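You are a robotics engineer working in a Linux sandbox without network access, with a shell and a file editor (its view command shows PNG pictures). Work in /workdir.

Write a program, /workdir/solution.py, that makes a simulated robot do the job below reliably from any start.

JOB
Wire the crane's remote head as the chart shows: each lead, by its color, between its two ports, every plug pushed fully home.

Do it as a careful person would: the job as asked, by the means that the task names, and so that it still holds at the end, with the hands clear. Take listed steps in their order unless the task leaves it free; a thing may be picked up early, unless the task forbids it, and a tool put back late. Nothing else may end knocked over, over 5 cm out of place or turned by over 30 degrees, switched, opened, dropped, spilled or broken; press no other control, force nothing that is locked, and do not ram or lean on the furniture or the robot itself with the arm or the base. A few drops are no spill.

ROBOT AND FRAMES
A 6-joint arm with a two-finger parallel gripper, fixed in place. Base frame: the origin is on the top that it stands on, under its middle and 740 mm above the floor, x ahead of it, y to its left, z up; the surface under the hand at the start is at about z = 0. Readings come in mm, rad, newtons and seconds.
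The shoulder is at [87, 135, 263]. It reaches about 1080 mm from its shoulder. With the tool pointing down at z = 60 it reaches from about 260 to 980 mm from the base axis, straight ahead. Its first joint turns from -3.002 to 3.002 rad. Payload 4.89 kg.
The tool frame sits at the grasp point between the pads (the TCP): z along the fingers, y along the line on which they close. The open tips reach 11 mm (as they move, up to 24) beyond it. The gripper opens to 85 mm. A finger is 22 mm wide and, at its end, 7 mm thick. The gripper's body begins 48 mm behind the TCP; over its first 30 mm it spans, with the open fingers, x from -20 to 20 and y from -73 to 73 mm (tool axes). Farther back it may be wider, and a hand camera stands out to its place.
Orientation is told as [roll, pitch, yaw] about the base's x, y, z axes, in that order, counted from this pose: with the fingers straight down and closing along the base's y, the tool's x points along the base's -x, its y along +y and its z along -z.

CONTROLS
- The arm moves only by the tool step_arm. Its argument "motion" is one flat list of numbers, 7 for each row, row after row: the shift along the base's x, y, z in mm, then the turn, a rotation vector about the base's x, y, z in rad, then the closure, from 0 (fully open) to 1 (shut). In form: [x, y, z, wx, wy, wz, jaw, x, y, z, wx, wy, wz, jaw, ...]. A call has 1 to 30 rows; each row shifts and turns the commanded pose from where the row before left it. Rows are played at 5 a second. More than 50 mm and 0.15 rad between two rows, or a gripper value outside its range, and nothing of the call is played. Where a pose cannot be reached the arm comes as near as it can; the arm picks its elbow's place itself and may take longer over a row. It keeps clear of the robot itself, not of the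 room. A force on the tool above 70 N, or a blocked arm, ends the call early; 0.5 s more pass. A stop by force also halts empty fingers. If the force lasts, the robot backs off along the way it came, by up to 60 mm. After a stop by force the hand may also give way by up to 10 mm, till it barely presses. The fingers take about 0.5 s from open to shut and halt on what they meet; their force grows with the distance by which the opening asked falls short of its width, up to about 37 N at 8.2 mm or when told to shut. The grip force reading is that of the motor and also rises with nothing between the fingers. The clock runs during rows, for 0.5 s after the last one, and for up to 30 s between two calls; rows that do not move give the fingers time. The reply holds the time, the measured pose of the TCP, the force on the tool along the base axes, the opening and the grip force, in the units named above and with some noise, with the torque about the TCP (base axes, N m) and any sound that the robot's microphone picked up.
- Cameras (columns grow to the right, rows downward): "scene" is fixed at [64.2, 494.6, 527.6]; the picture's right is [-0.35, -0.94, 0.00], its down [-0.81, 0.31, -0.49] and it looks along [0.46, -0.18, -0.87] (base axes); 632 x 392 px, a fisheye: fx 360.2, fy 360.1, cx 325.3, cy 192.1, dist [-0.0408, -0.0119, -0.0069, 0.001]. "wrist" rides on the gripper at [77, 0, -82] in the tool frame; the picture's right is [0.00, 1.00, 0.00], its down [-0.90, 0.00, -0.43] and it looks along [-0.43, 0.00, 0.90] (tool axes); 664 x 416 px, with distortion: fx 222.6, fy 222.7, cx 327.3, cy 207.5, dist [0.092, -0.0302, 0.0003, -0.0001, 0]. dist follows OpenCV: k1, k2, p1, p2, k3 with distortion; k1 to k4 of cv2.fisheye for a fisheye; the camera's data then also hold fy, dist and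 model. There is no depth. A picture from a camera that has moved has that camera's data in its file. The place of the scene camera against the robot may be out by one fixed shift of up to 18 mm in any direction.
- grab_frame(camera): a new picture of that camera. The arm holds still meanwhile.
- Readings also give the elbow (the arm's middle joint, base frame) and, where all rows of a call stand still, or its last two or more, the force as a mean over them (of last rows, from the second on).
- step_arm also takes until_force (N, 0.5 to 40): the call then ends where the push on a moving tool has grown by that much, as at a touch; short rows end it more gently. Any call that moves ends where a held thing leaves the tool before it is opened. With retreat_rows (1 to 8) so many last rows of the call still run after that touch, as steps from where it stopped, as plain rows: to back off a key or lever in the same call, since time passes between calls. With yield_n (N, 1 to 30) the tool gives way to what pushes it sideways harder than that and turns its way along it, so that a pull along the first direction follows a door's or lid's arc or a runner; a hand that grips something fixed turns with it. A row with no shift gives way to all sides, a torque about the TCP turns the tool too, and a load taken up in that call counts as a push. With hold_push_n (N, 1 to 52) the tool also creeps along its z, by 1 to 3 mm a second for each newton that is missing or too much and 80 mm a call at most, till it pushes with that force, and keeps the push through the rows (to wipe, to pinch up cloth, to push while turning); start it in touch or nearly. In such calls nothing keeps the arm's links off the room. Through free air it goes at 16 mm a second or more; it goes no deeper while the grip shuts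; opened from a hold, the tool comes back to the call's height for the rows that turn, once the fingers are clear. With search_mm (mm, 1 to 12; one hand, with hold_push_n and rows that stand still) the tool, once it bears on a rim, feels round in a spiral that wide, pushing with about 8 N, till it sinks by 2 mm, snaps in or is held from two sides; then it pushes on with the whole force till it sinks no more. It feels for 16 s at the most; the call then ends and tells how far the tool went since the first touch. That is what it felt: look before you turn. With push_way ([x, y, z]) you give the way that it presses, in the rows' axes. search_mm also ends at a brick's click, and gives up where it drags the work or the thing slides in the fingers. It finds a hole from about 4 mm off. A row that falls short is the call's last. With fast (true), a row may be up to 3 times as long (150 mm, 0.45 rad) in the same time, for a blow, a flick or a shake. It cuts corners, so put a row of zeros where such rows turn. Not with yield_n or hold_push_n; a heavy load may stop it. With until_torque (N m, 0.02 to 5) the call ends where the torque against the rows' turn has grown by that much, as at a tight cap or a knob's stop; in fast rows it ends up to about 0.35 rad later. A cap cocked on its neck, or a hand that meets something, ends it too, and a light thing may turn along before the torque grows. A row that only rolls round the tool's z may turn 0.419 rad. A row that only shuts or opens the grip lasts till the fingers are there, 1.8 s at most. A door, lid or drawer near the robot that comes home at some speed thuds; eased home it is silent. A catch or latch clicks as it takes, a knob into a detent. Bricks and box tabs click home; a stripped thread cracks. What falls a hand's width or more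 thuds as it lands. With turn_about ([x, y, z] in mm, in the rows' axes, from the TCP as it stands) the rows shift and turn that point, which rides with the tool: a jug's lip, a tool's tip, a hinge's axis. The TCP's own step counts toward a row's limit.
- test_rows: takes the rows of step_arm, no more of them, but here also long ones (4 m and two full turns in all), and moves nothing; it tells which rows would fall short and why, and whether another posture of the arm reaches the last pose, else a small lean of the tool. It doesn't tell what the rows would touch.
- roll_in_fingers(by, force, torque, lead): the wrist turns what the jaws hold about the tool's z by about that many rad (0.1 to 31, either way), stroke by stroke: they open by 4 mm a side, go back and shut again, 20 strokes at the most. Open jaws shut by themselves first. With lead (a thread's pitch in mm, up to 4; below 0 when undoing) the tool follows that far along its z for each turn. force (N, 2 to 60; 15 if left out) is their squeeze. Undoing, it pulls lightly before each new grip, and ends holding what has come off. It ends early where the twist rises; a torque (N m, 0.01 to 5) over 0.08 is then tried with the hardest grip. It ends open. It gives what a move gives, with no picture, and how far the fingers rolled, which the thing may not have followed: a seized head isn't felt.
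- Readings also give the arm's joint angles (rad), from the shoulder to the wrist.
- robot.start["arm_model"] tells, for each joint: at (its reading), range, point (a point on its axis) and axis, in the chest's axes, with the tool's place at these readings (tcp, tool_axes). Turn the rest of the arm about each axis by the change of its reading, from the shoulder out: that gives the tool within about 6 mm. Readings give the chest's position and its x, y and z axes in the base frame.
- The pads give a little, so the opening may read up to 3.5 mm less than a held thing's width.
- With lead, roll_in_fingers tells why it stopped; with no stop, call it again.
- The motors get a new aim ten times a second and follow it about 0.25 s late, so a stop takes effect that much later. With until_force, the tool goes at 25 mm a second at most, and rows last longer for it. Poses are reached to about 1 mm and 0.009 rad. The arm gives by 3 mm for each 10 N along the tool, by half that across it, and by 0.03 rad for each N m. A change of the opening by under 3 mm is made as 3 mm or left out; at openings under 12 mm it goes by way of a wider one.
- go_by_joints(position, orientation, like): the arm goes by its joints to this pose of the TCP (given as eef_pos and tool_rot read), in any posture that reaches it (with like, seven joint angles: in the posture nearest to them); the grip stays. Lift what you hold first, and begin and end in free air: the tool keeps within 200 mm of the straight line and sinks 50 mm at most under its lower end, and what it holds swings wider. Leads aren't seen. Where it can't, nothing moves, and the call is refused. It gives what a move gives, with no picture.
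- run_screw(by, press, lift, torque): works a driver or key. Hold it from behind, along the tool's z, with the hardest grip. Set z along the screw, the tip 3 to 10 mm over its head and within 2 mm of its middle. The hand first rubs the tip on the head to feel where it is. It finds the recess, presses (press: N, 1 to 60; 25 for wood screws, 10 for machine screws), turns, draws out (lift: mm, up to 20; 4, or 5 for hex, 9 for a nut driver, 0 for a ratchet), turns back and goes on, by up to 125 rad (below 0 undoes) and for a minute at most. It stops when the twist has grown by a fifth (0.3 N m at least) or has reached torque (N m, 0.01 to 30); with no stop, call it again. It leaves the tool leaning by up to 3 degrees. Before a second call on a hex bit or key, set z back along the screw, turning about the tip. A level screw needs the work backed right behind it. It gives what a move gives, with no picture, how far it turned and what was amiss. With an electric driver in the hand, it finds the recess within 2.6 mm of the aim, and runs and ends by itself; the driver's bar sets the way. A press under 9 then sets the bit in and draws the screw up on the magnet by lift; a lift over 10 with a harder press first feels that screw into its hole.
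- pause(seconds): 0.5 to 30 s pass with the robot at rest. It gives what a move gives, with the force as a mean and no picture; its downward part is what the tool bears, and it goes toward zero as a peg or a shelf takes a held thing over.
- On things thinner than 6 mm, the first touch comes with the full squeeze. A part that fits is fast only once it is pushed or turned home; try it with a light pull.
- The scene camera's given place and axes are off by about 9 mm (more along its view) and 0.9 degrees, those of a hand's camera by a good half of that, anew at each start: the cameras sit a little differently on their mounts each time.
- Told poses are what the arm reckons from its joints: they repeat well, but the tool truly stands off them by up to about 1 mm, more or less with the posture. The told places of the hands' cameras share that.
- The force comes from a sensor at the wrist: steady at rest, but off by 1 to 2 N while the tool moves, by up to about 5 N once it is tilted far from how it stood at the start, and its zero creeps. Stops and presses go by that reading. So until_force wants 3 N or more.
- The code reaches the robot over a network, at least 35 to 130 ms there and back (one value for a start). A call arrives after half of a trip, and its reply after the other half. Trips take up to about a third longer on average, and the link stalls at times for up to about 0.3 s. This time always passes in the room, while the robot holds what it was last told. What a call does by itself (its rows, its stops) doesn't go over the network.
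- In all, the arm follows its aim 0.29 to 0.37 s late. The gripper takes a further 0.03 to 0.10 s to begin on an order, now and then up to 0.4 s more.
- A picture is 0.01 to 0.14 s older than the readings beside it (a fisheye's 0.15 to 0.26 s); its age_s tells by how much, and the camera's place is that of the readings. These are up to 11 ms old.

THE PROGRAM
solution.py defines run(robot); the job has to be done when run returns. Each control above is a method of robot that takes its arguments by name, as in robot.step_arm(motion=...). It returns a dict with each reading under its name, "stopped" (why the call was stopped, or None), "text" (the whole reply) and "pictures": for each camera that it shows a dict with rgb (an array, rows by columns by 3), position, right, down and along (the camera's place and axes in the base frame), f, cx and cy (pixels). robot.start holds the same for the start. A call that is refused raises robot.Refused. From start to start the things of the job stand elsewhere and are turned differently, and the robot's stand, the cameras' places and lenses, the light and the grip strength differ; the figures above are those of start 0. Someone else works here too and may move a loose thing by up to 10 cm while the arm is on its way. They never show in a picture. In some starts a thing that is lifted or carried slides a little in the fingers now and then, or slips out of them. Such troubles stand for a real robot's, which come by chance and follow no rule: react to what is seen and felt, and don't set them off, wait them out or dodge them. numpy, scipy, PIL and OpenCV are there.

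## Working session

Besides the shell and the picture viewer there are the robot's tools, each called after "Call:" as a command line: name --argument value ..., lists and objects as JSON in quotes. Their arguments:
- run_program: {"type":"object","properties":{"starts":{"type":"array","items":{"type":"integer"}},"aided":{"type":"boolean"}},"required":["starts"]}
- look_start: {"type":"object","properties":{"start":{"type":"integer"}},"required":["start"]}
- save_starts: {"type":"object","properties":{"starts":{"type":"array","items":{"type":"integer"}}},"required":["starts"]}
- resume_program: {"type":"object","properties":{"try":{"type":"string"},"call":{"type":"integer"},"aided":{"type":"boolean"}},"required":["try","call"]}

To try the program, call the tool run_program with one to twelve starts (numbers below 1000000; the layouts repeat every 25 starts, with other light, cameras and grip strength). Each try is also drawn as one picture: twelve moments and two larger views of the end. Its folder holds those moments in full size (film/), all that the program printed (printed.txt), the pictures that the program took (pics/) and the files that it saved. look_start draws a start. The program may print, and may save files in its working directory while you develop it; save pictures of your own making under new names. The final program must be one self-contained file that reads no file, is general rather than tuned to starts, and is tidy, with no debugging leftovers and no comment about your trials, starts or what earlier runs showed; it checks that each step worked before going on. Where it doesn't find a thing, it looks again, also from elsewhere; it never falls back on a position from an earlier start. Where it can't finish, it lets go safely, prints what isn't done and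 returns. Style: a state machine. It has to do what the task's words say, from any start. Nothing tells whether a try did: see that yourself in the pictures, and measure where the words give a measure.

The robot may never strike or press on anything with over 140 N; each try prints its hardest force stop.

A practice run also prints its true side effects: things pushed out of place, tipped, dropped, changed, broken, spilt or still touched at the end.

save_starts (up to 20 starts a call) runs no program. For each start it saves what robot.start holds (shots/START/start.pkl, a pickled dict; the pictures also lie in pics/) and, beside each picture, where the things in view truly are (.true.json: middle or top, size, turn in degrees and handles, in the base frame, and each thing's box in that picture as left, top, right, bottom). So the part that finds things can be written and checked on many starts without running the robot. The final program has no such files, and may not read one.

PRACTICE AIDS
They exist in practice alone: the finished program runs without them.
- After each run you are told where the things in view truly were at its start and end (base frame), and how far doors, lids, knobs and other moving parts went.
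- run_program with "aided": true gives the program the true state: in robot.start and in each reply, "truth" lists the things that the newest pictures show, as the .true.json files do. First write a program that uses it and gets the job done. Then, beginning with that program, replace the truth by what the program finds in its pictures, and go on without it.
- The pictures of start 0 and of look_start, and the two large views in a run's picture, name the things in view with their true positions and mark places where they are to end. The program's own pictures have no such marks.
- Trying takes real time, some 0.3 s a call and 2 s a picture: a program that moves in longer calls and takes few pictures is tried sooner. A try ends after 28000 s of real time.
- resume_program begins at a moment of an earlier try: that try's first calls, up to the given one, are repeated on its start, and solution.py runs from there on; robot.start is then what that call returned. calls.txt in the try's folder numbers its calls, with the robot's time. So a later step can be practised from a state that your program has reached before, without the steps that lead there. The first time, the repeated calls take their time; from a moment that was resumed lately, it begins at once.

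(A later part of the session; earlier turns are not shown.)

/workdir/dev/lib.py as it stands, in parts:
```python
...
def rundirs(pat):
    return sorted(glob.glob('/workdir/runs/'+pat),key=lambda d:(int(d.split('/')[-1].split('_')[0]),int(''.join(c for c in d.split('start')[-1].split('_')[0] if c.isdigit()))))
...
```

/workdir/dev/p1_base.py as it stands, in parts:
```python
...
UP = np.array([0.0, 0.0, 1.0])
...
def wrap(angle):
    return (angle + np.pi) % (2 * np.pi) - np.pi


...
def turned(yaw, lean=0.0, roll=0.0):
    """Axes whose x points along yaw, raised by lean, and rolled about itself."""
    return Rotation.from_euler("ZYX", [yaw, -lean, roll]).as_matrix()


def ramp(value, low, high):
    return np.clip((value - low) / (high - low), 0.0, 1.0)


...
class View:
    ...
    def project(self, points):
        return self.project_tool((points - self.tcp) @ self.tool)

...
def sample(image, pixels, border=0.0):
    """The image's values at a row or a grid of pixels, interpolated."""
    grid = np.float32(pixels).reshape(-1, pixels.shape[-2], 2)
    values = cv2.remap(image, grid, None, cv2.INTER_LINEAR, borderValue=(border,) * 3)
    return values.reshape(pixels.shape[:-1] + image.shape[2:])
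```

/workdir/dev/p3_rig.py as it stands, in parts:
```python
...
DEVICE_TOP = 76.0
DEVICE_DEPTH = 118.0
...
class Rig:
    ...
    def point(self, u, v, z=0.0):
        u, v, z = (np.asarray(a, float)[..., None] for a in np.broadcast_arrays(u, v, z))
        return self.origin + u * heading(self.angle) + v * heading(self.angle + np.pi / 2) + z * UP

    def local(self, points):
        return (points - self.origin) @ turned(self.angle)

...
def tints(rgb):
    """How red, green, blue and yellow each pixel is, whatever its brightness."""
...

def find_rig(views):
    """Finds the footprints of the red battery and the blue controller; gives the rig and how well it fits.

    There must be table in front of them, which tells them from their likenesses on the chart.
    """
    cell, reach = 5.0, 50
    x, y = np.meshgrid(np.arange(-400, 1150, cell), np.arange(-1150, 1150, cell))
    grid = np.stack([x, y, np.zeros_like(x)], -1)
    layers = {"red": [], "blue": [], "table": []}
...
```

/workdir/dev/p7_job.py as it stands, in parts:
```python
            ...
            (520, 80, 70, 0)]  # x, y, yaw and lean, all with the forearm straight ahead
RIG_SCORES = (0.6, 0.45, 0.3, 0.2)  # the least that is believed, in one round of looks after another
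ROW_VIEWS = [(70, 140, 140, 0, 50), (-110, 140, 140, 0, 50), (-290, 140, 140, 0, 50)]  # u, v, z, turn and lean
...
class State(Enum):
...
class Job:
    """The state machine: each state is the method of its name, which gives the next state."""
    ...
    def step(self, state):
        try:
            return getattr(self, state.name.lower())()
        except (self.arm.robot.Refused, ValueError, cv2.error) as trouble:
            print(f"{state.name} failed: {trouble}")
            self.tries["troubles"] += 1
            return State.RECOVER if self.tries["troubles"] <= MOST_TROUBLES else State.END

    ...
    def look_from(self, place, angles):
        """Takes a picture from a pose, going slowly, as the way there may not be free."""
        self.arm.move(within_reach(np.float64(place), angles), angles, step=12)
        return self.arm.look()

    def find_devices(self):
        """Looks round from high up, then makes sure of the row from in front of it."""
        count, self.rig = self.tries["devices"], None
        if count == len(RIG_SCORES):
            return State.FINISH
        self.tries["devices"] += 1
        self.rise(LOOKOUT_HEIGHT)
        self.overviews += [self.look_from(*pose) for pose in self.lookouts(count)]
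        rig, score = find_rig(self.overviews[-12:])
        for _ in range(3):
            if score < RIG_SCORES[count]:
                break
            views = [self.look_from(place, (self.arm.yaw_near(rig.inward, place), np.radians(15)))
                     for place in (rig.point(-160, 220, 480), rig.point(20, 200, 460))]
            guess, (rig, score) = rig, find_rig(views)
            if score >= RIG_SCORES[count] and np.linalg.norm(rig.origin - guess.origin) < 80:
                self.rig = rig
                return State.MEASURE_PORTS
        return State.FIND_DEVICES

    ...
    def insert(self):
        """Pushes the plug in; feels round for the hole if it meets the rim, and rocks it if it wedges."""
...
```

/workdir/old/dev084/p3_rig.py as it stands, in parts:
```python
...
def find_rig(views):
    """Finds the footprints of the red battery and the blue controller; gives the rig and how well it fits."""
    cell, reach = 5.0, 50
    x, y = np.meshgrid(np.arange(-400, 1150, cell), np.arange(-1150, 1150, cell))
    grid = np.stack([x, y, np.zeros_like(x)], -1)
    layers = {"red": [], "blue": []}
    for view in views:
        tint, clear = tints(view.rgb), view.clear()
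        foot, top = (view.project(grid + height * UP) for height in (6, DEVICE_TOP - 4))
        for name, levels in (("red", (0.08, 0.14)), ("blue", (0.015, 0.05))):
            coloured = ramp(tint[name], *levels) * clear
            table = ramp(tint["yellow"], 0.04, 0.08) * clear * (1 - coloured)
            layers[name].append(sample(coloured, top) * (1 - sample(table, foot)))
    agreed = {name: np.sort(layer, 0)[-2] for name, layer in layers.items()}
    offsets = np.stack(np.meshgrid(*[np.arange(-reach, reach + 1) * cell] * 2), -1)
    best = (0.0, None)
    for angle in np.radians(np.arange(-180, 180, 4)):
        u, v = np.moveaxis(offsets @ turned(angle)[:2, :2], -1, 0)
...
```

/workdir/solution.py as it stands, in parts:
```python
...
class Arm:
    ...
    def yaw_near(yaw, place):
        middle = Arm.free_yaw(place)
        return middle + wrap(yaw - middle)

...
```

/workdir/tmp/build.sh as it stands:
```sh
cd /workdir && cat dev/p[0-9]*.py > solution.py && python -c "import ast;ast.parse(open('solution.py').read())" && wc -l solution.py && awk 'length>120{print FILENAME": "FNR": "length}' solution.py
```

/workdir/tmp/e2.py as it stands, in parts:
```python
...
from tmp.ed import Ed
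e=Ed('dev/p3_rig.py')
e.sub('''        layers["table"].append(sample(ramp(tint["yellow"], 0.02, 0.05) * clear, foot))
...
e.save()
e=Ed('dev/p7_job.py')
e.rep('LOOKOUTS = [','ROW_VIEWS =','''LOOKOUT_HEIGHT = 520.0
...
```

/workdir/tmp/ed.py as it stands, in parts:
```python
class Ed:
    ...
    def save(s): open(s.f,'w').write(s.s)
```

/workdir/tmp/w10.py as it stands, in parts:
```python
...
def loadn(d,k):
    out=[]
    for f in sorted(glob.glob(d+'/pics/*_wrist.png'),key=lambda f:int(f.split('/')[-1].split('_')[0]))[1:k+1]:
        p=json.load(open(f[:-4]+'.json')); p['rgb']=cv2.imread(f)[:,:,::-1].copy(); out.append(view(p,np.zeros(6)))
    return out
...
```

View /workdir/tmp/g.png

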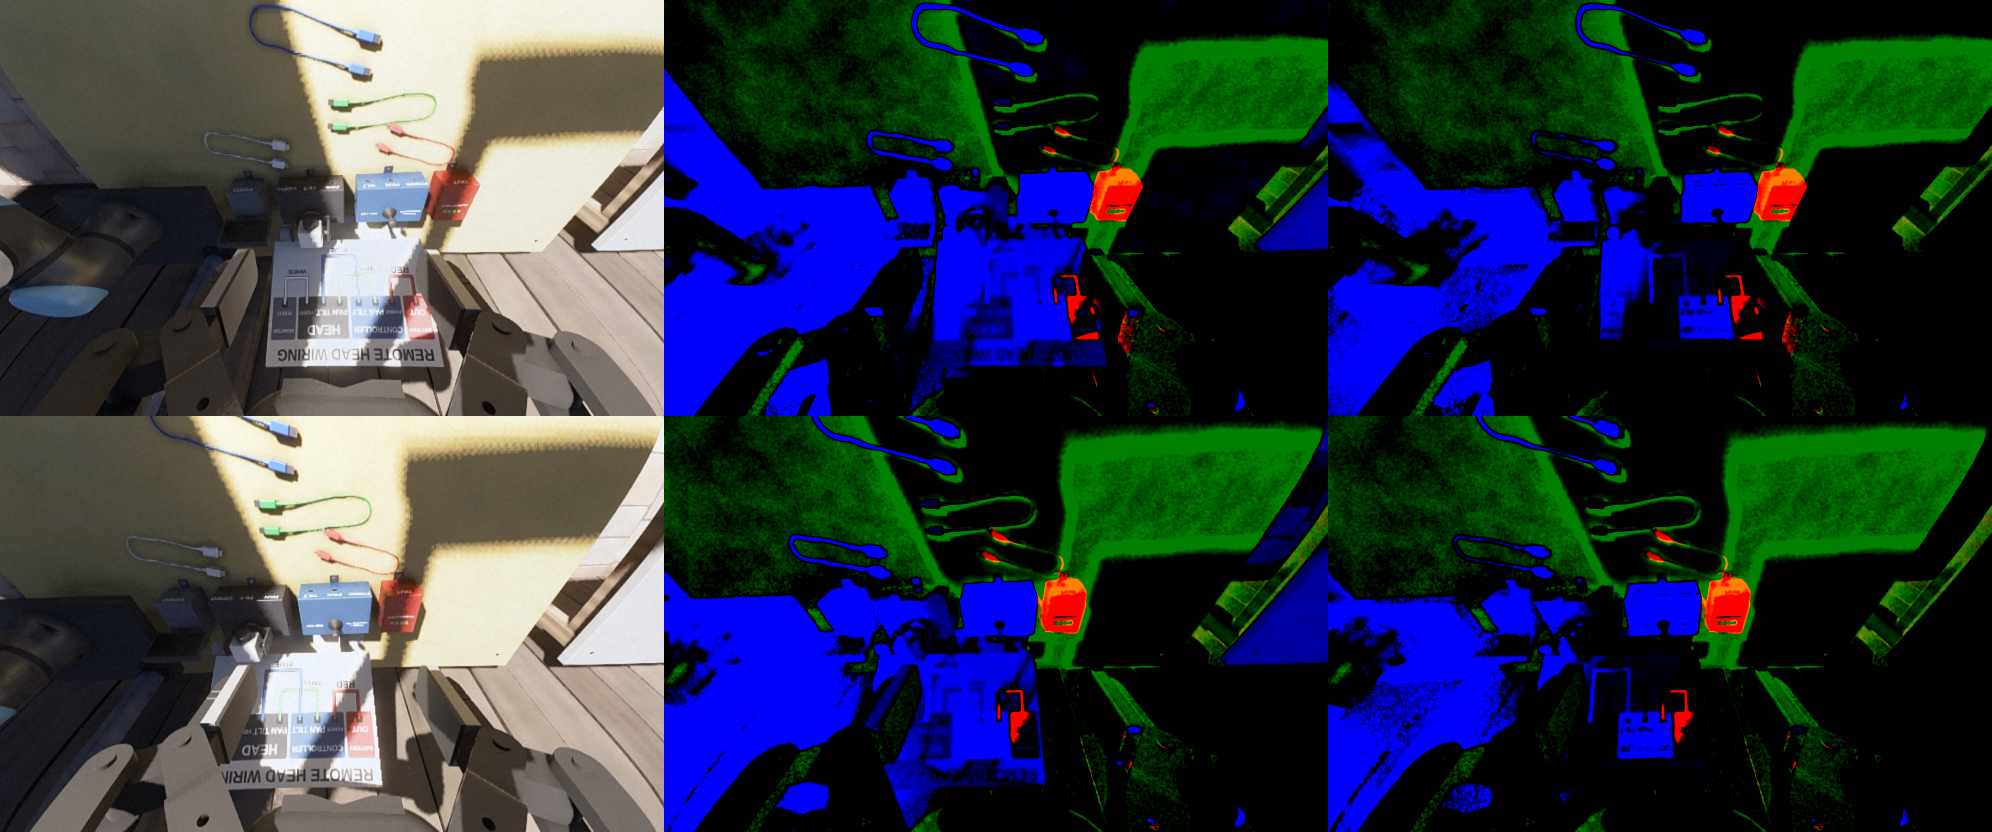

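```bash
cd /workdir && cat > tmp/w13.py <<'E'
import sys; sys.path.insert(0,'/workdir')
from tmp.w10 import *
def fv(views,true,blue,mode,step=4):
    cell, reach = 5.0, 50
    c=true.point(0,-60); x, y = np.meshgrid(np.arange(-330, 330, cell)+round(c[0]/5)*5, np.arange(-330, 330, cell)+round(c[1]/5)*5)
    grid = np.stack([x, y, np.zeros_like(x)], -1)
    layers = {"red": [], "blue": []}
    for view in views:
        if not hasattr(view,'t'): view.t=tints(view.rgb); view.c=view.clear()
        tint, clear = view.t, view.c
        foot, top = (view.project(grid + height * UP) for height in (6, DEVICE_TOP - 4))
        glare = ramp(np.float32(view.rgb.min(-1)), 225, 240)
        for name, levels in (("red", (0.08, 0.14)), ("blue", blue)):
            coloured = ramp(tint[name], *levels) * clear
            if mode==0: table = ramp(tint["yellow"], 0.04, 0.08)
            if mode==1: table = np.maximum(ramp(tint["yellow"], 0.02, 0.05),glare)
            if mode==2: table = np.maximum(ramp(tint["yellow"], 0.01, 0.03),glare)
            if mode==3: table = np.maximum(ramp(tint["yellow"], 0.02, 0.05),ramp(np.float32(view.rgb[...,:2].min(-1)), 200, 230))
            table=table* clear * (1 - coloured)
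            layers[name].append(sample(coloured, top) * (1 - sample(table, foot)))
    agreed = {name: np.sort(layer, 0)[-2] for name, layer in layers.items()}
    offsets = np.stack(np.meshgrid(*[np.arange(-reach, reach + 1) * cell] * 2), -1)
    best = (-1.0, None)
    for angle in np.radians(np.arange(-180, 180, step)):
        if abs(wrap(angle-true.angle))>0.6: continue
        u, v = np.moveaxis(offsets @ turned(angle)[:2, :2], -1, 0)
        scores = []
        for name, middle, half in (("red", 140, 42), ("blue", -25, 89)):
            outside = np.maximum(np.abs(u - middle) - half, np.abs(v) - DEVICE_DEPTH / 2)
            top, rim = outside < 0, (outside >= 0) & (outside < 35)
            scores.append(cv2.filter2D(agreed[name], -1, np.float32(top / top.sum() - rim / rim.sum()), borderType=cv2.BORDER_CONSTANT))
        score = np.minimum(*scores) + 0.5 * np.maximum(*scores) * (np.minimum(*scores) > 0.1)
        at = np.unravel_index(score.argmax(), score.shape)
        if score[at] > best[0]: best = (score[at], Rig(Rig(grid[at], angle).point(-25, DEVICE_DEPTH / 2), angle))
    r=best[1]; return [best[0],*true.local(r.origin)[:2],np.degrees(wrap(r.angle-true.angle))]
def verif():
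    D={}
    for d in rundirs('*'):
        k=int(d.split('/')[-1][:3])
        if k>=31 and k not in (85,86,87): D.setdefault(int(d.split('start')[-1]),d)
    for n,d in sorted(D.items()):
        V=loadn(d,16); k=next((i for i,v in enumerate(V) if v.tcp[2]<300),0)
        if k>=4 and abs(V[k-1].tcp[2]-460)<8: yield n,V[:k-2],V[k-2:k]
if __name__=='__main__':
    VAR=[((0.015,0.05),0),((-0.02,0.02),0),((-0.02,0.02),1),((-0.02,0.02),2),((-0.02,0.02),3),((0.015,0.05),3),((-0.02,0.05),3)]
    res=[(n,[fv(V,Rig(*R[n%25]),*var) for var in VAR]) for n,_,V in verif()]
    N=np.array([n for n,_ in res]); A=np.array([a for _,a in res]); print(len(N))
    for i,var in enumerate(VAR):
        a=A[:,i]; w=np.argsort(-abs(a[:,3]))[:4]; e=np.hypot(a[:,1],a[:,2])
        print(var,'score',np.percentile(a[:,0],[0,5,50]),'pos',np.percentile(e,[50,95,100]),'ang',np.percentile(abs(a[:,3]),[50,95,100]),[(int(N[j]),int(round(a[j,3]))) for j in w])
E
time python tmp/w13.py
```

```text
161
((0.015, 0.05), 0) score [0.35 1.04 1.2 ] pos [ 8.29 16.48 20.95] ang [1.95 2.07 5.97] [(351, -6), (352, -4), (256, -3), (606, -3)]
((-0.02, 0.02), 0) score [0.61 1.04 1.21] pos [ 8.29 16.29 20.95] ang [1.95 2.07 4.  ] [(352, -4), (504, -4), (350, -4), (624, -3)]
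((-0.02, 0.02), 1) score [0.56 1.09 1.21] pos [ 7.46 14.91 20.95] ang [1.94 2.06 5.97] [(351, -6), (352, -4), (337, 2), (190, -2)]
((-0.02, 0.02), 2) score [0.52 1.05 1.2 ] pos [ 7.17 14.91 20.95] ang [1.94 2.06 5.97] [(351, -6), (352, -4), (337, 2), (512, 2)]
((-0.02, 0.02), 3) score [0.55 1.08 1.21] pos [ 7.4  15.36 20.95] ang [1.94 2.06 5.97] [(351, -6), (352, -4), (337, 2), (612, 2)]
((0.015, 0.05), 3) score [0.28 1.05 1.19] pos [ 7.6  15.87 20.95] ang [1.95 2.06 5.97] [(351, -6), (352, -4), (218, -3), (628, -3)]
((-0.02, 0.05), 3) score [0.43 1.07 1.2 ] pos [ 7.2  15.36 20.95] ang [1.94 2.06 5.97] [(351, -6), (352, -4), (190, -2), (515, -2)]
real	2m27.405s
user	2m11.175s
sys	0m1.854s
```

```bash
cd /workdir && cp old/dev084/p3_rig.py dev/p3_rig.py && sed -i 's/("blue", (0.015, 0.05))/("blue", (-0.02, 0.02))/' dev/p3_rig.py && cat > tmp/w14.py <<'E'
import sys; sys.path.insert(0,'/workdir')
from tmp.w10 import *
src=open('dev/p3_rig.py').read(); src=src[src.index('def find_rig'):].replace('def find_rig(views):','def ff(views,true):').replace("        at = np.unravel","        score = score * (np.linalg.norm(grid-true.point(25,-59),axis=-1)>110)\n        at = np.unravel")
exec(src)
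np.set_printoptions(suppress=True,precision=0)
for d in sorted(glob.glob(sys.argv[1])):
    n=int(d.split('start')[-1]); V=loadn(d,4 if '087_' in d else 6); true=Rig(*R[n%25]); r,sc=ff(V,true)
    print(n,true.local(V[0].tcp)[:2],ev(V,n),'false %.2f'%sc,true.local(r.origin)[:2] if r else '',flush=True)
E
(python tmp/w14.py 'runs/087*' > tmp/o0.txt & python tmp/w14.py 'runs/088*' > tmp/o1.txt; wait); paste tmp/o0.txt tmp/o1.txt | column -t -s$'\t'
```

```text
bash: column: command not found
```

```bash
cd /workdir && cat tmp/o0.txt tmp/o1.txt
```

```text
1 [-213.  182.] 1.18   false 0.03 [-381. -368.]
12 [-713.  480.] 0.03X  false 0.03 [-1461.    95.]
2 [-166.  -87.] 1.13   false 0.54 [  27. -367.]
21 [-348.  144.] 1.14   false 0.04 [-295. -321.]
22 [-206.  195.] 1.15   false 0.00 [-149.  -15.]
310 [-250.  133.] 1.13   false 0.25 [  68. -239.]
379 [-246.  -37.] 0.91   false 0.59 [  97. -340.]
381 [-43. -13.] 1.03   false 0.38 [  43. -226.]
6 [-172.  210.] 1.21   false 0.00 [-69.  70.]
602 [-108.   33.] 1.14   false 0.43 [  58. -234.]
620 [-392.  235.] 0.02X  false 0.02 [-192.  115.]
7 [-389.  188.] 1.14   false 0.02 [-337. -476.]
623 [-116.  -68.] 1.14   false 0.58 [   8. -367.]
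625 [-457.  245.] 1.06   false 0.45 [  68. -230.]
627 [-176. -193.] 1.15   false 0.53 [  35. -294.]
628 [-70.  99.] 1.20   false 0.61 [ -15. -512.]
629 [-284.  164.] 1.07   false 0.64 [ 100. -532.]
630 [-196.  149.] 1.03   false 0.67 [  71. -595.]
631 [-178. -102.] 1.11   false 0.40 [  66. -242.]
635 [-333.  129.] 1.16   false 0.55 [  44. -504.]
637 [-195.  194.] 1.02   false 0.43 [  23. -416.]
645 [-153. -132.] 1.10   false 0.52 [ 185. -345.]
646 [-506.  190.] 1.13   false 0.29 [  22. -232.]
647 [-348.   64.] 1.09   false 0.40 [  63. -242.]
```

```bash
cd /workdir && cat > tmp/e3.py <<'E'
import sys; sys.path.insert(0,'/workdir')
from tmp.ed import Ed
e=Ed('dev/p7_job.py')
e.sub('RIG_SCORES = (0.6, 0.45, 0.3, 0.2)','RIG_SCORES = (0.8, 0.7, 0.5, 0.25)')
e.sub('''        """Looks round from high up, then makes sure of the row from in front of it."""
''','''        """Looks round from high up, then makes sure of the row from in front of it.

        The hand draws near by stages, since the chart's likeness of the row can pass for a row farther back.
        """
''')
e.sub('''            views = [self.look_from(place, (self.arm.yaw_near(rig.inward, place), np.radians(15)))
                     for place in (rig.point(-160, 220, 480), rig.point(20, 200, 460))]
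''','''            front = max(200, rig.local(self.arm.place)[1] - 150)
            views = [self.look_from(place, (self.arm.yaw_near(rig.inward, place), np.radians(15)))
                     for place in (rig.point(-160, front + 20, 480), rig.point(20, front, 460))]
''')
e.sub('''score >= RIG_SCORES[count] and np.linalg.norm(rig.origin - guess.origin) < 80:''','''score >= RIG_SCORES[count] and front < 280 and np.linalg.norm(rig.origin - guess.origin) < 80:''')
e.save()
E
python tmp/e3.py && sh tmp/build.sh && python tmp/unused.py; sed -n '/def lookouts/,/return State.SURVEY/p' dev/p7_job.py
cat dev/p[0-9]*.py > solution.py; cat >> solution.py <<'E'


def run(robot):
    job, state = Job(robot), State.FIND_DEVICES
    real = find_rig
    def logged(views):
        rig, score = real(views)
        print(len(views), round(score, 2), rig and (rig.origin.round()[:2], round(np.degrees(rig.angle))))
        return rig, score
    globals()["find_rig"] = logged
    while state in (State.FIND_DEVICES, State.MEASURE_PORTS):
        state = job.step(state)
    print(state, job.rig)
E
```

```text
1820 solution.py
    def lookouts(self, count):
        """The poses of a round of looks: by turns over the hand's first place and ahead, as the room is unknown."""
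        if count % 2:
            return [((x, y, LOOKOUT_HEIGHT), np.radians([yaw + 10 * (count - 1), lean]))
                    for x, y, yaw, lean in LOOKOUTS]
        return [(self.first_place, (self.arm.free_yaw(self.first_place) + turn, 0.0))
                for turn in np.radians(np.linspace(150, -150, 6 + count // 2))]

    def look_from(self, place, angles):
        """Takes a picture from a pose, going slowly, as the way there may not be free."""
        self.arm.move(within_reach(np.float64(place), angles), angles, step=12)
        return self.arm.look()

    def find_devices(self):
        """Looks round from high up, then makes sure of the row from in front of it.

        The hand draws near by stages, since the chart's likeness of the row can pass for a row farther back.
        """
        count, self.rig = self.tries["devices"], None
        if count == len(RIG_SCORES):
            return State.FINISH
        self.tries["devices"] += 1
        self.rise(LOOKOUT_HEIGHT)
        self.overviews += [self.look_from(*pose) for pose in self.lookouts(count)]
        rig, score = find_rig(self.overviews[-12:])
        for _ in range(3):
            if score < RIG_SCORES[count]:
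                break
            front = max(200, rig.local(self.arm.place)[1] - 150)
            views = [self.look_from(place, (self.arm.yaw_near(rig.inward, place), np.radians(15)))
                     for place in (rig.point(-160, front + 20, 480), rig.point(20, front, 460))]
            guess, (rig, score) = rig, find_rig(views)
            if score >= RIG_SCORES[count] and front < 280 and np.linalg.norm(rig.origin - guess.origin) < 80:
                self.rig = rig
                return State.MEASURE_PORTS
        return State.FIND_DEVICES

    def measure_ports(self):
        arm, views = self.arm, []
        for poses, margins in ((ROW_VIEWS, (40, 12)), (PORT_VIEWS, (10, 4))):
            for u, v, z, turn, lean in poses:
                place = self.rig.point(u, v, z)
                arm.move(place, (arm.yaw_near(self.rig.inward, place) + np.radians(turn), np.radians(lean)))
                views.append(arm.look())
            for margin in margins:
                self.rig, seen = fit_rig(views, self.rig, arm.mount, margin)
            if len(set(seen)) < 5:
                arm.mount[:] = 0
                arm.move(arm.aim + 100 * self.outward, (arm.angles[0], 0.0))
                return State.FIND_DEVICES
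        return State.SURVEY
```

Call:
run_program --starts '[620,379,637,12,130,250,615,352,351,26]'

```text
start 620: the program ran to its end; ended at 62 s after 37 calls; force stops 0; side effects: none; picture: runs/089_start620/film.png
truly, at the start (base frame, mm): red lead middle [682.0, 269.0, 5.0]; red plug middle [587.0, 322.0, 7.0], turned 65.0 degrees; red plug middle [565.0, 275.0, 7.0], turned 65.0 degrees; green lead middle [816.0, 358.0, 3.0]; green plug middle [704.0, 427.0, 7.0], turned 70.0 degrees; green plug middle [686.0, 379.0, 7.0], turned 70.0 degrees; blue lead middle [330.0, 379.0, 4.0]; blue plug middle [444.0, 436.0, 7.0], turned -83.0 degrees; blue plug middle [465.0, 387.0, 7.0], turned -79.0 degrees; white lead middle [372.0, 352.0, 3.0]; white plug middle [486.0, 333.0, 7.0], turned -113.0 degrees; white plug middle [465.0, 285.0, 7.0], turned -113.0 degrees
truly, at the end (base frame, mm): red lead middle [682.0, 269.0, 5.0]; red plug middle [587.0, 322.0, 7.0], turned 65.0 degrees; red plug middle [565.0, 275.0, 7.0], turned 65.0 degrees; green lead middle [816.0, 358.0, 3.0]; green plug middle [704.0, 427.0, 7.0], turned 70.0 degrees; green plug middle [686.0, 379.0, 7.0], turned 70.0 degrees; blue lead middle [330.0, 379.0, 4.0]; blue plug middle [444.0, 436.0, 7.0], turned -83.0 degrees; blue plug middle [465.0, 387.0, 7.0], turned -79.0 degrees; white lead middle [372.0, 352.0, 3.0]; white plug middle [486.0, 333.0, 7.0], turned -113.0 degrees; white plug middle [465.0, 285.0, 7.0], turned -113.0 degrees; wiring chart middle [605.0, -14.0, 183.0], turned 178.0 degrees
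6 1.05 (array([640., 224.]), 0)
2 1.2 (array([640., 224.]), 0)
State.SURVEY Rig(origin=array([6.40362632e+02, 2.29179726e+02, 1.53531408e-01]), angle=np.float64(-0.0009336315590907694))

start 379: the program ran to its end; ended at 62 s after 37 calls; force stops 0; side effects: none; picture: runs/089_start379/film.png
truly, at the start (base frame, mm): red lead middle [827.0, 310.0, 3.0]; red plug middle [735.0, 379.0, 7.0], turned 66.0 degrees; red plug middle [714.0, 331.0, 7.0], turned 66.0 degrees; green lead middle [711.0, 384.0, 3.0]; green plug middle [582.0, 410.0, 7.0], turned 90.0 degrees; green plug middle [582.0, 358.0, 7.0], turned 90.0 degrees; blue lead middle [261.0, 356.0, 3.0]; blue plug middle [389.0, 387.0, 7.0], turned -88.0 degrees; blue plug middle [391.0, 335.0, 7.0], turned -88.0 degrees; white lead middle [400.0, 334.0, 3.0]; white plug middle [514.0, 349.0, 7.0], turned -96.0 degrees; white plug middle [509.0, 298.0, 7.0], turned -95.0 degrees; wiring chart middle [541.0, -20.0, 183.0], turned 180.0 degrees
truly, at the end (base frame, mm): red lead middle [827.0, 310.0, 3.0]; red plug middle [735.0, 379.0, 7.0], turned 66.0 degrees; red plug middle [714.0, 331.0, 7.0], turned 66.0 degrees; green lead middle [711.0, 384.0, 3.0]; white lead middle [400.0, 334.0, 3.0]; white plug middle [509.0, 298.0, 7.0], turned -95.0 degrees; wiring chart middle [541.0, -20.0, 183.0], turned 180.0 degrees
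6 1.06 (array([635., 229.]), 0)
2 1.27 (array([640., 239.]), 0)
State.SURVEY Rig(origin=array([640.27551261, 229.99799068,  -0.70748199]), angle=np.float64(0.0013137069795625185))

start 637: the program ran to its end; ended at 56 s after 37 calls; force stops 0; side effects: none; picture: runs/089_start637/film.png
truly, at the start (base frame, mm): red lead middle [189.0, -778.0, 3.0]; red plug middle [256.0, -686.0, 7.0], turned -26.0 degrees; red plug middle [209.0, -663.0, 7.0], turned -26.0 degrees; green lead middle [295.0, -681.0, 3.0]; green plug middle [319.0, -554.0, 7.0], turned -4.0 degrees; green plug middle [268.0, -551.0, 7.0], turned -4.0 degrees; blue lead middle [436.0, -482.0, 3.0]; blue plug middle [428.0, -613.0, 7.0], turned 165.0 degrees; blue plug middle [377.0, -599.0, 7.0], turned 165.0 degrees; white lead middle [223.0, -293.0, 3.0]; white plug middle [224.0, -408.0, 7.0], turned 167.0 degrees; white plug middle [173.0, -397.0, 7.0], turned 167.0 degrees
truly, at the end (base frame, mm): red lead middle [189.0, -778.0, 3.0]; red plug middle [256.0, -686.0, 7.0], turned -26.0 degrees; red plug middle [209.0, -663.0, 7.0], turned -26.0 degrees; green lead middle [295.0, -681.0, 3.0]; green plug middle [319.0, -554.0, 7.0], turned -4.0 degrees; green plug middle [268.0, -551.0, 7.0], turned -4.0 degrees; blue lead middle [436.0, -482.0, 3.0]; blue plug middle [428.0, -613.0, 7.0], turned 165.0 degrees; blue plug middle [377.0, -599.0, 7.0], turned 165.0 degrees; white lead middle [223.0, -293.0, 3.0]; white plug middle [224.0, -408.0, 7.0], turned 167.0 degrees; white plug middle [173.0, -397.0, 7.0], turned 167.0 degrees; wiring chart middle [-119.0, -570.0, 183.0], turned 90.0 degrees
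6 1.02 (array([ 145., -692.]), -92)
2 1.04 (array([ 123., -698.]), -88)
State.SURVEY Rig(origin=array([ 1.30680888e+02, -6.89865009e+02, -4.93724609e-01]), angle=np.float64(-1.5695717630681858))

start 12: the program ran to its end; ended at 86 s after 48 calls; force stops 0; side effects: none; picture: runs/089_start12/film.png
truly, at the start (base frame, mm): red lead middle [189.0, -778.0, 3.0]; green lead middle [295.0, -681.0, 3.0]; green plug middle [319.0, -554.0, 7.0], turned -4.0 degrees; blue lead middle [436.0, -482.0, 3.0]; blue plug middle [428.0, -613.0, 7.0], turned 165.0 degrees; blue plug middle [377.0, -599.0, 7.0], turned 165.0 degrees; white lead middle [223.0, -293.0, 3.0]; white plug middle [224.0, -408.0, 7.0], turned 167.0 degrees; white plug middle [173.0, -397.0, 7.0], turned 167.0 degrees
truly, at the end (base frame, mm): red lead middle [189.0, -778.0, 3.0]; red plug middle [256.0, -686.0, 7.0], turned -26.0 degrees; red plug middle [209.0, -663.0, 7.0], turned -26.0 degrees; green lead middle [295.0, -681.0, 3.0]; green plug middle [319.0, -554.0, 7.0], turned -4.0 degrees; blue lead middle [436.0, -482.0, 3.0]; blue plug middle [428.0, -613.0, 7.0], turned 165.0 degrees; blue plug middle [377.0, -599.0, 7.0], turned 165.0 degrees; wiring chart middle [-119.0, -570.0, 183.0], turned 90.0 degrees
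6 0.26 (array([516., 798.]), 60)
11 1.04 (array([ 128., -673.]), -88)
2 1.23 (array([ 128., -683.]), -88)
State.SURVEY Rig(origin=array([ 1.30126817e+02, -6.89622593e+02, -1.00947633e-01]), angle=np.float64(-1.5704590282727993))

start 130: the program ran to its end; ended at 63 s after 37 calls; force stops 0; side effects: none; picture: runs/089_start130/film.png
truly, at the start (base frame, mm): red lead middle [678.0, 345.0, 4.0]; red plug middle [563.0, 357.0, 7.0], turned 95.0 degrees; red plug middle [571.0, 306.0, 7.0], turned 96.0 degrees; green lead middle [671.0, 359.0, 4.0]; green plug middle [581.0, 453.0, 7.0], turned 61.0 degrees; green plug middle [548.0, 410.0, 7.0], turned 53.0 degrees; blue lead middle [252.0, 334.0, 3.0]; blue plug middle [341.0, 430.0, 7.0], turned -54.0 degrees; blue plug middle [371.0, 388.0, 7.0], turned -54.0 degrees; white lead middle [347.0, 342.0, 4.0]; white plug middle [462.0, 364.0, 7.0], turned -98.0 degrees; white plug middle [455.0, 312.0, 7.0], turned -98.0 degrees
truly, at the end (base frame, mm): red lead middle [678.0, 345.0, 4.0]; red plug middle [571.0, 306.0, 7.0], turned 96.0 degrees; green lead middle [671.0, 359.0, 4.0]; green plug middle [581.0, 453.0, 7.0], turned 61.0 degrees; green plug middle [548.0, 410.0, 7.0], turned 53.0 degrees; blue lead middle [252.0, 334.0, 3.0]; blue plug middle [341.0, 430.0, 7.0], turned -54.0 degrees; blue plug middle [371.0, 388.0, 7.0], turned -54.0 degrees; white lead middle [347.0, 342.0, 4.0]; white plug middle [462.0, 364.0, 7.0], turned -98.0 degrees; white plug middle [455.0, 312.0, 7.0], turned -98.0 degrees; wiring chart middle [520.0, -18.0, 183.0], turned -180.0 degrees
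6 1.01 (array([630., 234.]), 0)
2 1.22 (array([640., 234.]), 0)
State.SURVEY Rig(origin=array([6.40407314e+02, 2.30161690e+02, 1.59240487e-01]), angle=np.float64(-0.0005160287978747282))

start 250: the program ran to its end; ended at 63 s after 37 calls; force stops 0; side effects: none; picture: runs/089_start250/film.png
truly, at the start (base frame, mm): red lead middle [781.0, 295.0, 3.0]; red plug middle [678.0, 345.0, 7.0], turned 77.0 degrees; red plug middle [666.0, 295.0, 7.0], turned 77.0 degrees; green lead middle [726.0, 425.0, 3.0]; green plug middle [598.0, 457.0, 7.0], turned 88.0 degrees; green plug middle [596.0, 405.0, 7.0], turned 88.0 degrees; blue lead middle [379.0, 549.0, 3.0]; blue plug middle [500.0, 499.0, 7.0], turned -124.0 degrees; blue plug middle [471.0, 456.0, 7.0], turned -124.0 degrees; white lead middle [336.0, 317.0, 3.0]; white plug middle [447.0, 347.0, 7.0], turned -89.0 degrees; white plug middle [449.0, 295.0, 7.0], turned -89.0 degrees
truly, at the end (base frame, mm): red lead middle [781.0, 295.0, 3.0]; red plug middle [678.0, 345.0, 7.0], turned 77.0 degrees; red plug middle [666.0, 295.0, 7.0], turned 77.0 degrees; green lead middle [726.0, 425.0, 3.0]; green plug middle [598.0, 457.0, 7.0], turned 88.0 degrees; green plug middle [596.0, 405.0, 7.0], turned 88.0 degrees; blue lead middle [379.0, 549.0, 3.0]; blue plug middle [500.0, 499.0, 7.0], turned -124.0 degrees; blue plug middle [471.0, 456.0, 7.0], turned -124.0 degrees; white lead middle [336.0, 317.0, 3.0]; white plug middle [447.0, 347.0, 7.0], turned -89.0 degrees; white plug middle [449.0, 295.0, 7.0], turned -89.0 degrees; wiring chart middle [520.0, -19.0, 183.0], turned 180.0 degrees
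6 1.05 (array([645., 224.]), 0)
2 1.16 (array([640., 234.]), 0)
State.SURVEY Rig(origin=array([639.21300859, 230.15381649,  -0.69198793]), angle=np.float64(0.002228746095718045))

start 615: the program ran to its end; ended at 64 s after 37 calls; force stops 0; side effects: none; picture: runs/089_start615/film.png
truly, at the start (base frame, mm): red lead middle [303.0, -865.0, 3.0]; red plug middle [379.0, -778.0, 6.0], turned -28.0 degrees; red plug middle [333.0, -754.0, 6.0], turned -28.0 degrees; green lead middle [433.0, -835.0, 3.0]; green plug middle [456.0, -706.0, 7.0], turned 1.0 degrees; green plug middle [404.0, -707.0, 7.0], turned 1.0 degrees; blue lead middle [283.0, -381.0, 4.0]; blue plug middle [353.0, -484.0, 7.0], turned -146.0 degrees; blue plug middle [310.0, -513.0, 7.0], turned -146.0 degrees; white lead middle [305.0, -495.0, 3.0]; white plug middle [336.0, -606.0, 6.0], turned -178.0 degrees; white plug middle [284.0, -608.0, 6.0], turned -178.0 degrees
truly, at the end (base frame, mm): red lead middle [303.0, -865.0, 3.0]; red plug middle [379.0, -778.0, 6.0], turned -28.0 degrees; red plug middle [333.0, -754.0, 6.0], turned -28.0 degrees; green lead middle [433.0, -835.0, 3.0]; green plug middle [404.0, -707.0, 7.0], turned 1.0 degrees; blue lead middle [283.0, -381.0, 4.0]; white lead middle [305.0, -495.0, 3.0]; white plug middle [284.0, -608.0, 6.0], turned -178.0 degrees; wiring chart middle [-19.0, -570.0, 183.0], turned 90.0 degrees
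6 1.0 (array([ 235., -667.]), -92)
2 1.13 (array([ 218., -673.]), -88)
State.SURVEY Rig(origin=array([ 2.30025901e+02, -6.89559661e+02, -5.52869788e-01]), angle=np.float64(-1.5702493821105339))

start 352: the program ran to its end; ended at 64 s after 37 calls; force stops 0; side effects: none; picture: runs/089_start352/film.png
truly, at the start (base frame, mm): red lead middle [760.0, 303.0, 4.0]; red plug middle [663.0, 363.0, 7.0], turned 72.0 degrees; red plug middle [645.0, 313.0, 7.0], turned 71.0 degrees; green lead middle [649.0, 358.0, 3.0]; green plug middle [538.0, 429.0, 7.0], turned 69.0 degrees; green plug middle [520.0, 380.0, 7.0], turned 69.0 degrees; blue lead middle [312.0, 393.0, 4.0]; blue plug middle [427.0, 451.0, 7.0], turned -77.0 degrees; blue plug middle [445.0, 402.0, 7.0], turned -73.0 degrees; white lead middle [270.0, 358.0, 4.0]; white plug middle [382.0, 320.0, 7.0], turned -117.0 degrees; white plug middle [352.0, 281.0, 7.0], turned -120.0 degrees
truly, at the end (base frame, mm): red lead middle [760.0, 303.0, 4.0]; red plug middle [663.0, 363.0, 7.0], turned 72.0 degrees; red plug middle [645.0, 313.0, 7.0], turned 71.0 degrees; green lead middle [649.0, 358.0, 3.0]; green plug middle [538.0, 429.0, 7.0], turned 69.0 degrees; green plug middle [520.0, 380.0, 7.0], turned 69.0 degrees; blue lead middle [312.0, 393.0, 4.0]; blue plug middle [427.0, 451.0, 7.0], turned -77.0 degrees; blue plug middle [445.0, 402.0, 7.0], turned -73.0 degrees; white lead middle [270.0, 358.0, 4.0]; white plug middle [382.0, 320.0, 7.0], turned -117.0 degrees; white plug middle [352.0, 281.0, 7.0], turned -120.0 degrees; wiring chart middle [520.0, -18.0, 183.0], turned -180.0 degrees
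6 0.88 (array([639., 241.]), -4)
2 0.99 (array([644., 236.]), -4)
State.SURVEY Rig(origin=array([ 6.39999253e+02,  2.30440911e+02, -3.52779627e-01]), angle=np.float64(-0.000433416579025664))

start 351: the program ran to its end; ended at 69 s after 63 calls; force stops 0; side effects: none; picture: runs/089_start351/film.png
truly, at the start (base frame, mm): red lead middle [246.0, -721.0, 3.0]; red plug middle [238.0, -606.0, 7.0], turned 17.0 degrees; red plug middle [188.0, -622.0, 7.0], turned 17.0 degrees; green lead middle [394.0, -791.0, 3.0]; green plug middle [392.0, -659.0, 7.0], turned 12.0 degrees; green plug middle [341.0, -670.0, 7.0], turned 12.0 degrees; blue lead middle [323.0, -379.0, 3.0]; blue plug middle [301.0, -508.0, 7.0], turned 159.0 degrees; blue plug middle [253.0, -490.0, 7.0], turned 159.0 degrees; white lead middle [335.0, -470.0, 10.0]; white plug middle [349.0, -583.0, 7.0], turned 169.0 degrees; white plug middle [298.0, -573.0, 7.0], turned 169.0 degrees; wiring chart middle [-119.0, -570.0, 183.0], turned 90.0 degrees
truly, at the end (base frame, mm): red lead middle [246.0, -721.0, 3.0]; red plug middle [238.0, -606.0, 7.0], turned 17.0 degrees; red plug middle [188.0, -622.0, 7.0], turned 17.0 degrees; green lead middle [394.0, -791.0, 3.0]; white plug middle [349.0, -583.0, 7.0], turned 169.0 degrees; white plug middle [298.0, -573.0, 7.0], turned 169.0 degrees; wiring chart middle [-119.0, -570.0, 183.0], turned 90.0 degrees
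6 0.59 (array([ 126., -696.]), -96)
11 0.62 (array([ 126., -696.]), -96)
12 0.62 (array([ 126., -696.]), -96)
2 0.57 (array([ 131., -696.]), -96)
State.SURVEY Rig(origin=array([ 1.30143689e+02, -6.89771983e+02,  2.02112697e-01]), angle=np.float64(-1.5720057918747385))

start 26: the program ran to its end; ended at 60 s after 37 calls; force stops 0; side effects: none; picture: runs/089_start26/film.png
truly, at the start (base frame, mm): red lead middle [246.0, -721.0, 3.0]; red plug middle [238.0, -606.0, 7.0], turned 17.0 degrees; red plug middle [188.0, -622.0, 7.0], turned 17.0 degrees; green lead middle [394.0, -791.0, 3.0]; green plug middle [392.0, -659.0, 7.0], turned 12.0 degrees; green plug middle [341.0, -670.0, 7.0], turned 12.0 degrees; blue lead middle [323.0, -379.0, 3.0]; blue plug middle [301.0, -508.0, 7.0], turned 159.0 degrees; blue plug middle [253.0, -490.0, 7.0], turned 159.0 degrees; white lead middle [335.0, -470.0, 10.0]; white plug middle [349.0, -583.0, 7.0], turned 169.0 degrees; white plug middle [298.0, -573.0, 7.0], turned 169.0 degrees; wiring chart middle [-119.0, -570.0, 183.0], turned 90.0 degrees
truly, at the end (base frame, mm): red lead middle [246.0, -721.0, 3.0]; red plug middle [188.0, -622.0, 7.0], turned 17.0 degrees; green lead middle [394.0, -791.0, 3.0]; green plug middle [392.0, -659.0, 7.0], turned 12.0 degrees; green plug middle [341.0, -670.0, 7.0], turned 12.0 degrees; blue lead middle [323.0, -379.0, 3.0]; white lead middle [335.0, -470.0, 10.0]; wiring chart middle [-119.0, -570.0, 183.0], turned 90.0 degrees
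6 1.14 (array([ 130., -692.]), -92)
2 1.01 (array([ 130., -692.]), -92)
State.SURVEY Rig(origin=array([ 1.30077052e+02, -6.89890796e+02, -1.16441448e-01]), angle=np.float64(-1.5709025611542033))
```

```bash
cd /workdir && sh tmp/build.sh && python - <<'E'
import sys; sys.path.insert(0,'/workdir')
from tmp.w10 import *
ims=[]
for r,i in (('089_start351',19),('089_start352',7)):
    v=loadn('runs/'+r,21)[i]; t=tints(v.rgb); rig=Rig(*R[int(r[-3:])%25])
    for nm,u,c in (('bat',165,'red'),('ctl',0,'blue'),('head',-170,'blue')):
        U,W=np.meshgrid(np.arange(-30,30,5.)+u,np.arange(-100,-15,5.)); print(r,nm,np.percentile(sample(t[c],v.project(rig.point(U,W,74))),[10,50,90]).round(3))
    ims+=[v.rgb,255*np.dstack([ramp(t['red'],.08,.14),ramp(t['yellow'],.04,.08)*.5,ramp(t['blue'],-.02,.02)])]
grid(ims,2)
E
```

```text
1820 solution.py
089_start351 bat [0.12 0.29 0.3 ]
089_start351 ctl [-0.04  0.13  0.13]
089_start351 head [-0.04 -0.03 -0.02]
089_start352 bat [0.09 0.18 0.19]
089_start352 ctl [0.02 0.17 0.19]
089_start352 head [0.04 0.07 0.09]
```

View /workdir/tmp/g.png

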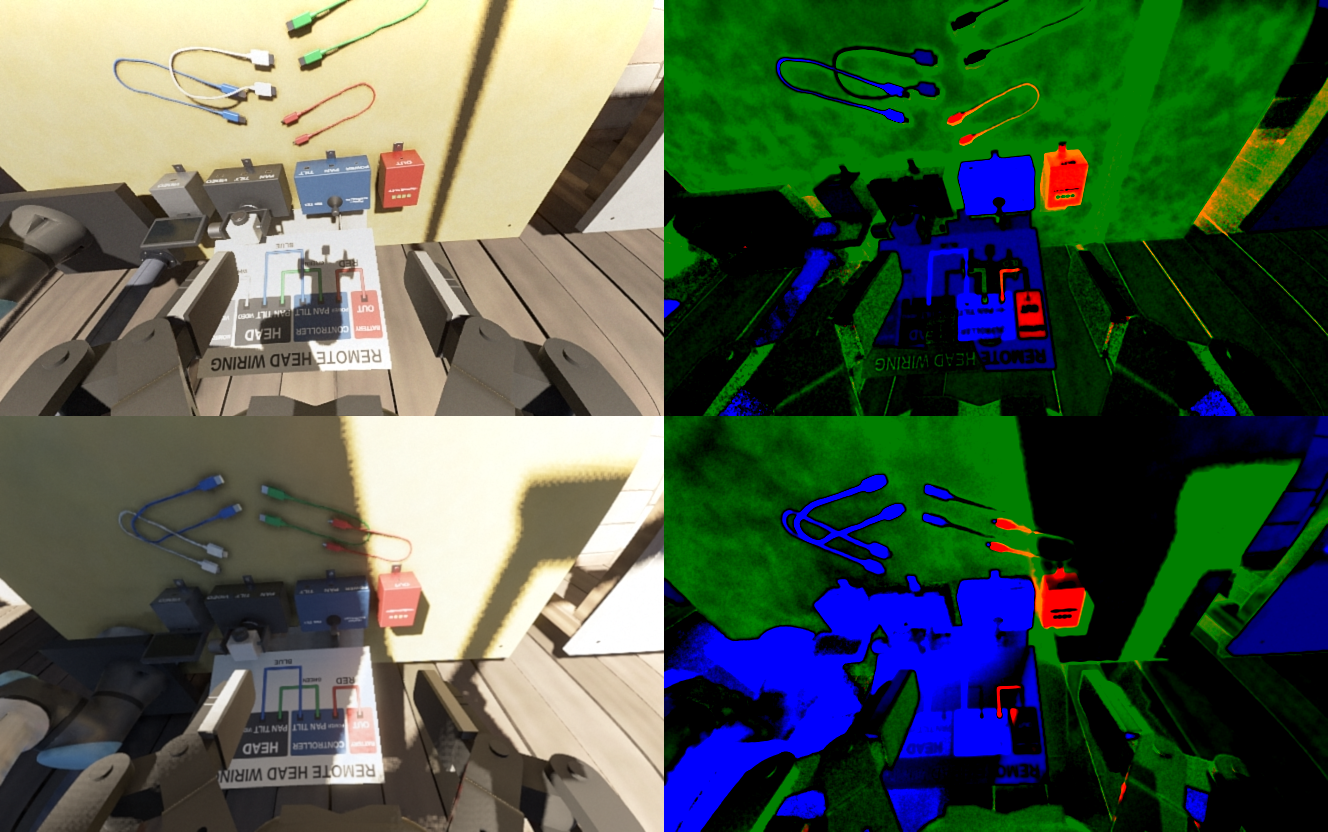

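```bash
cd /workdir && python - <<'E'
import sys; sys.path.insert(0,'/workdir')
from tmp.w10 import *
ims=[]
for r,ii in (('089_start351',(18,19)),('089_start26',(6,7))):
  V=loadn('runs/'+r,21); rig=Rig(*R[int(r[-3:].strip('t'))%25])
  U,W=np.meshgrid(np.arange(300,-300,-1.5),np.arange(150,-250,-1.5))
  for i in ii:
    v=V[i]; t=tints(v.rgb); clear=v.clear(); foot,top=(v.project(rig.point(U,W,h)) for h in (6,72)); L=[]
    for name, levels in (("red", (0.08, 0.14)), ("blue", (-0.02, 0.02))):
        coloured = ramp(t[name], *levels) * clear
        table = ramp(t["yellow"], 0.04, 0.08) * clear * (1 - coloured)
        L.append(sample(coloured, top) * (1 - sample(table, foot)))
    ims+=[sample(v.rgb,top),255*np.dstack([L[0],1-sample(clear,top),L[1]])]
grid(ims,4)
E
```

```text
(no output)
```

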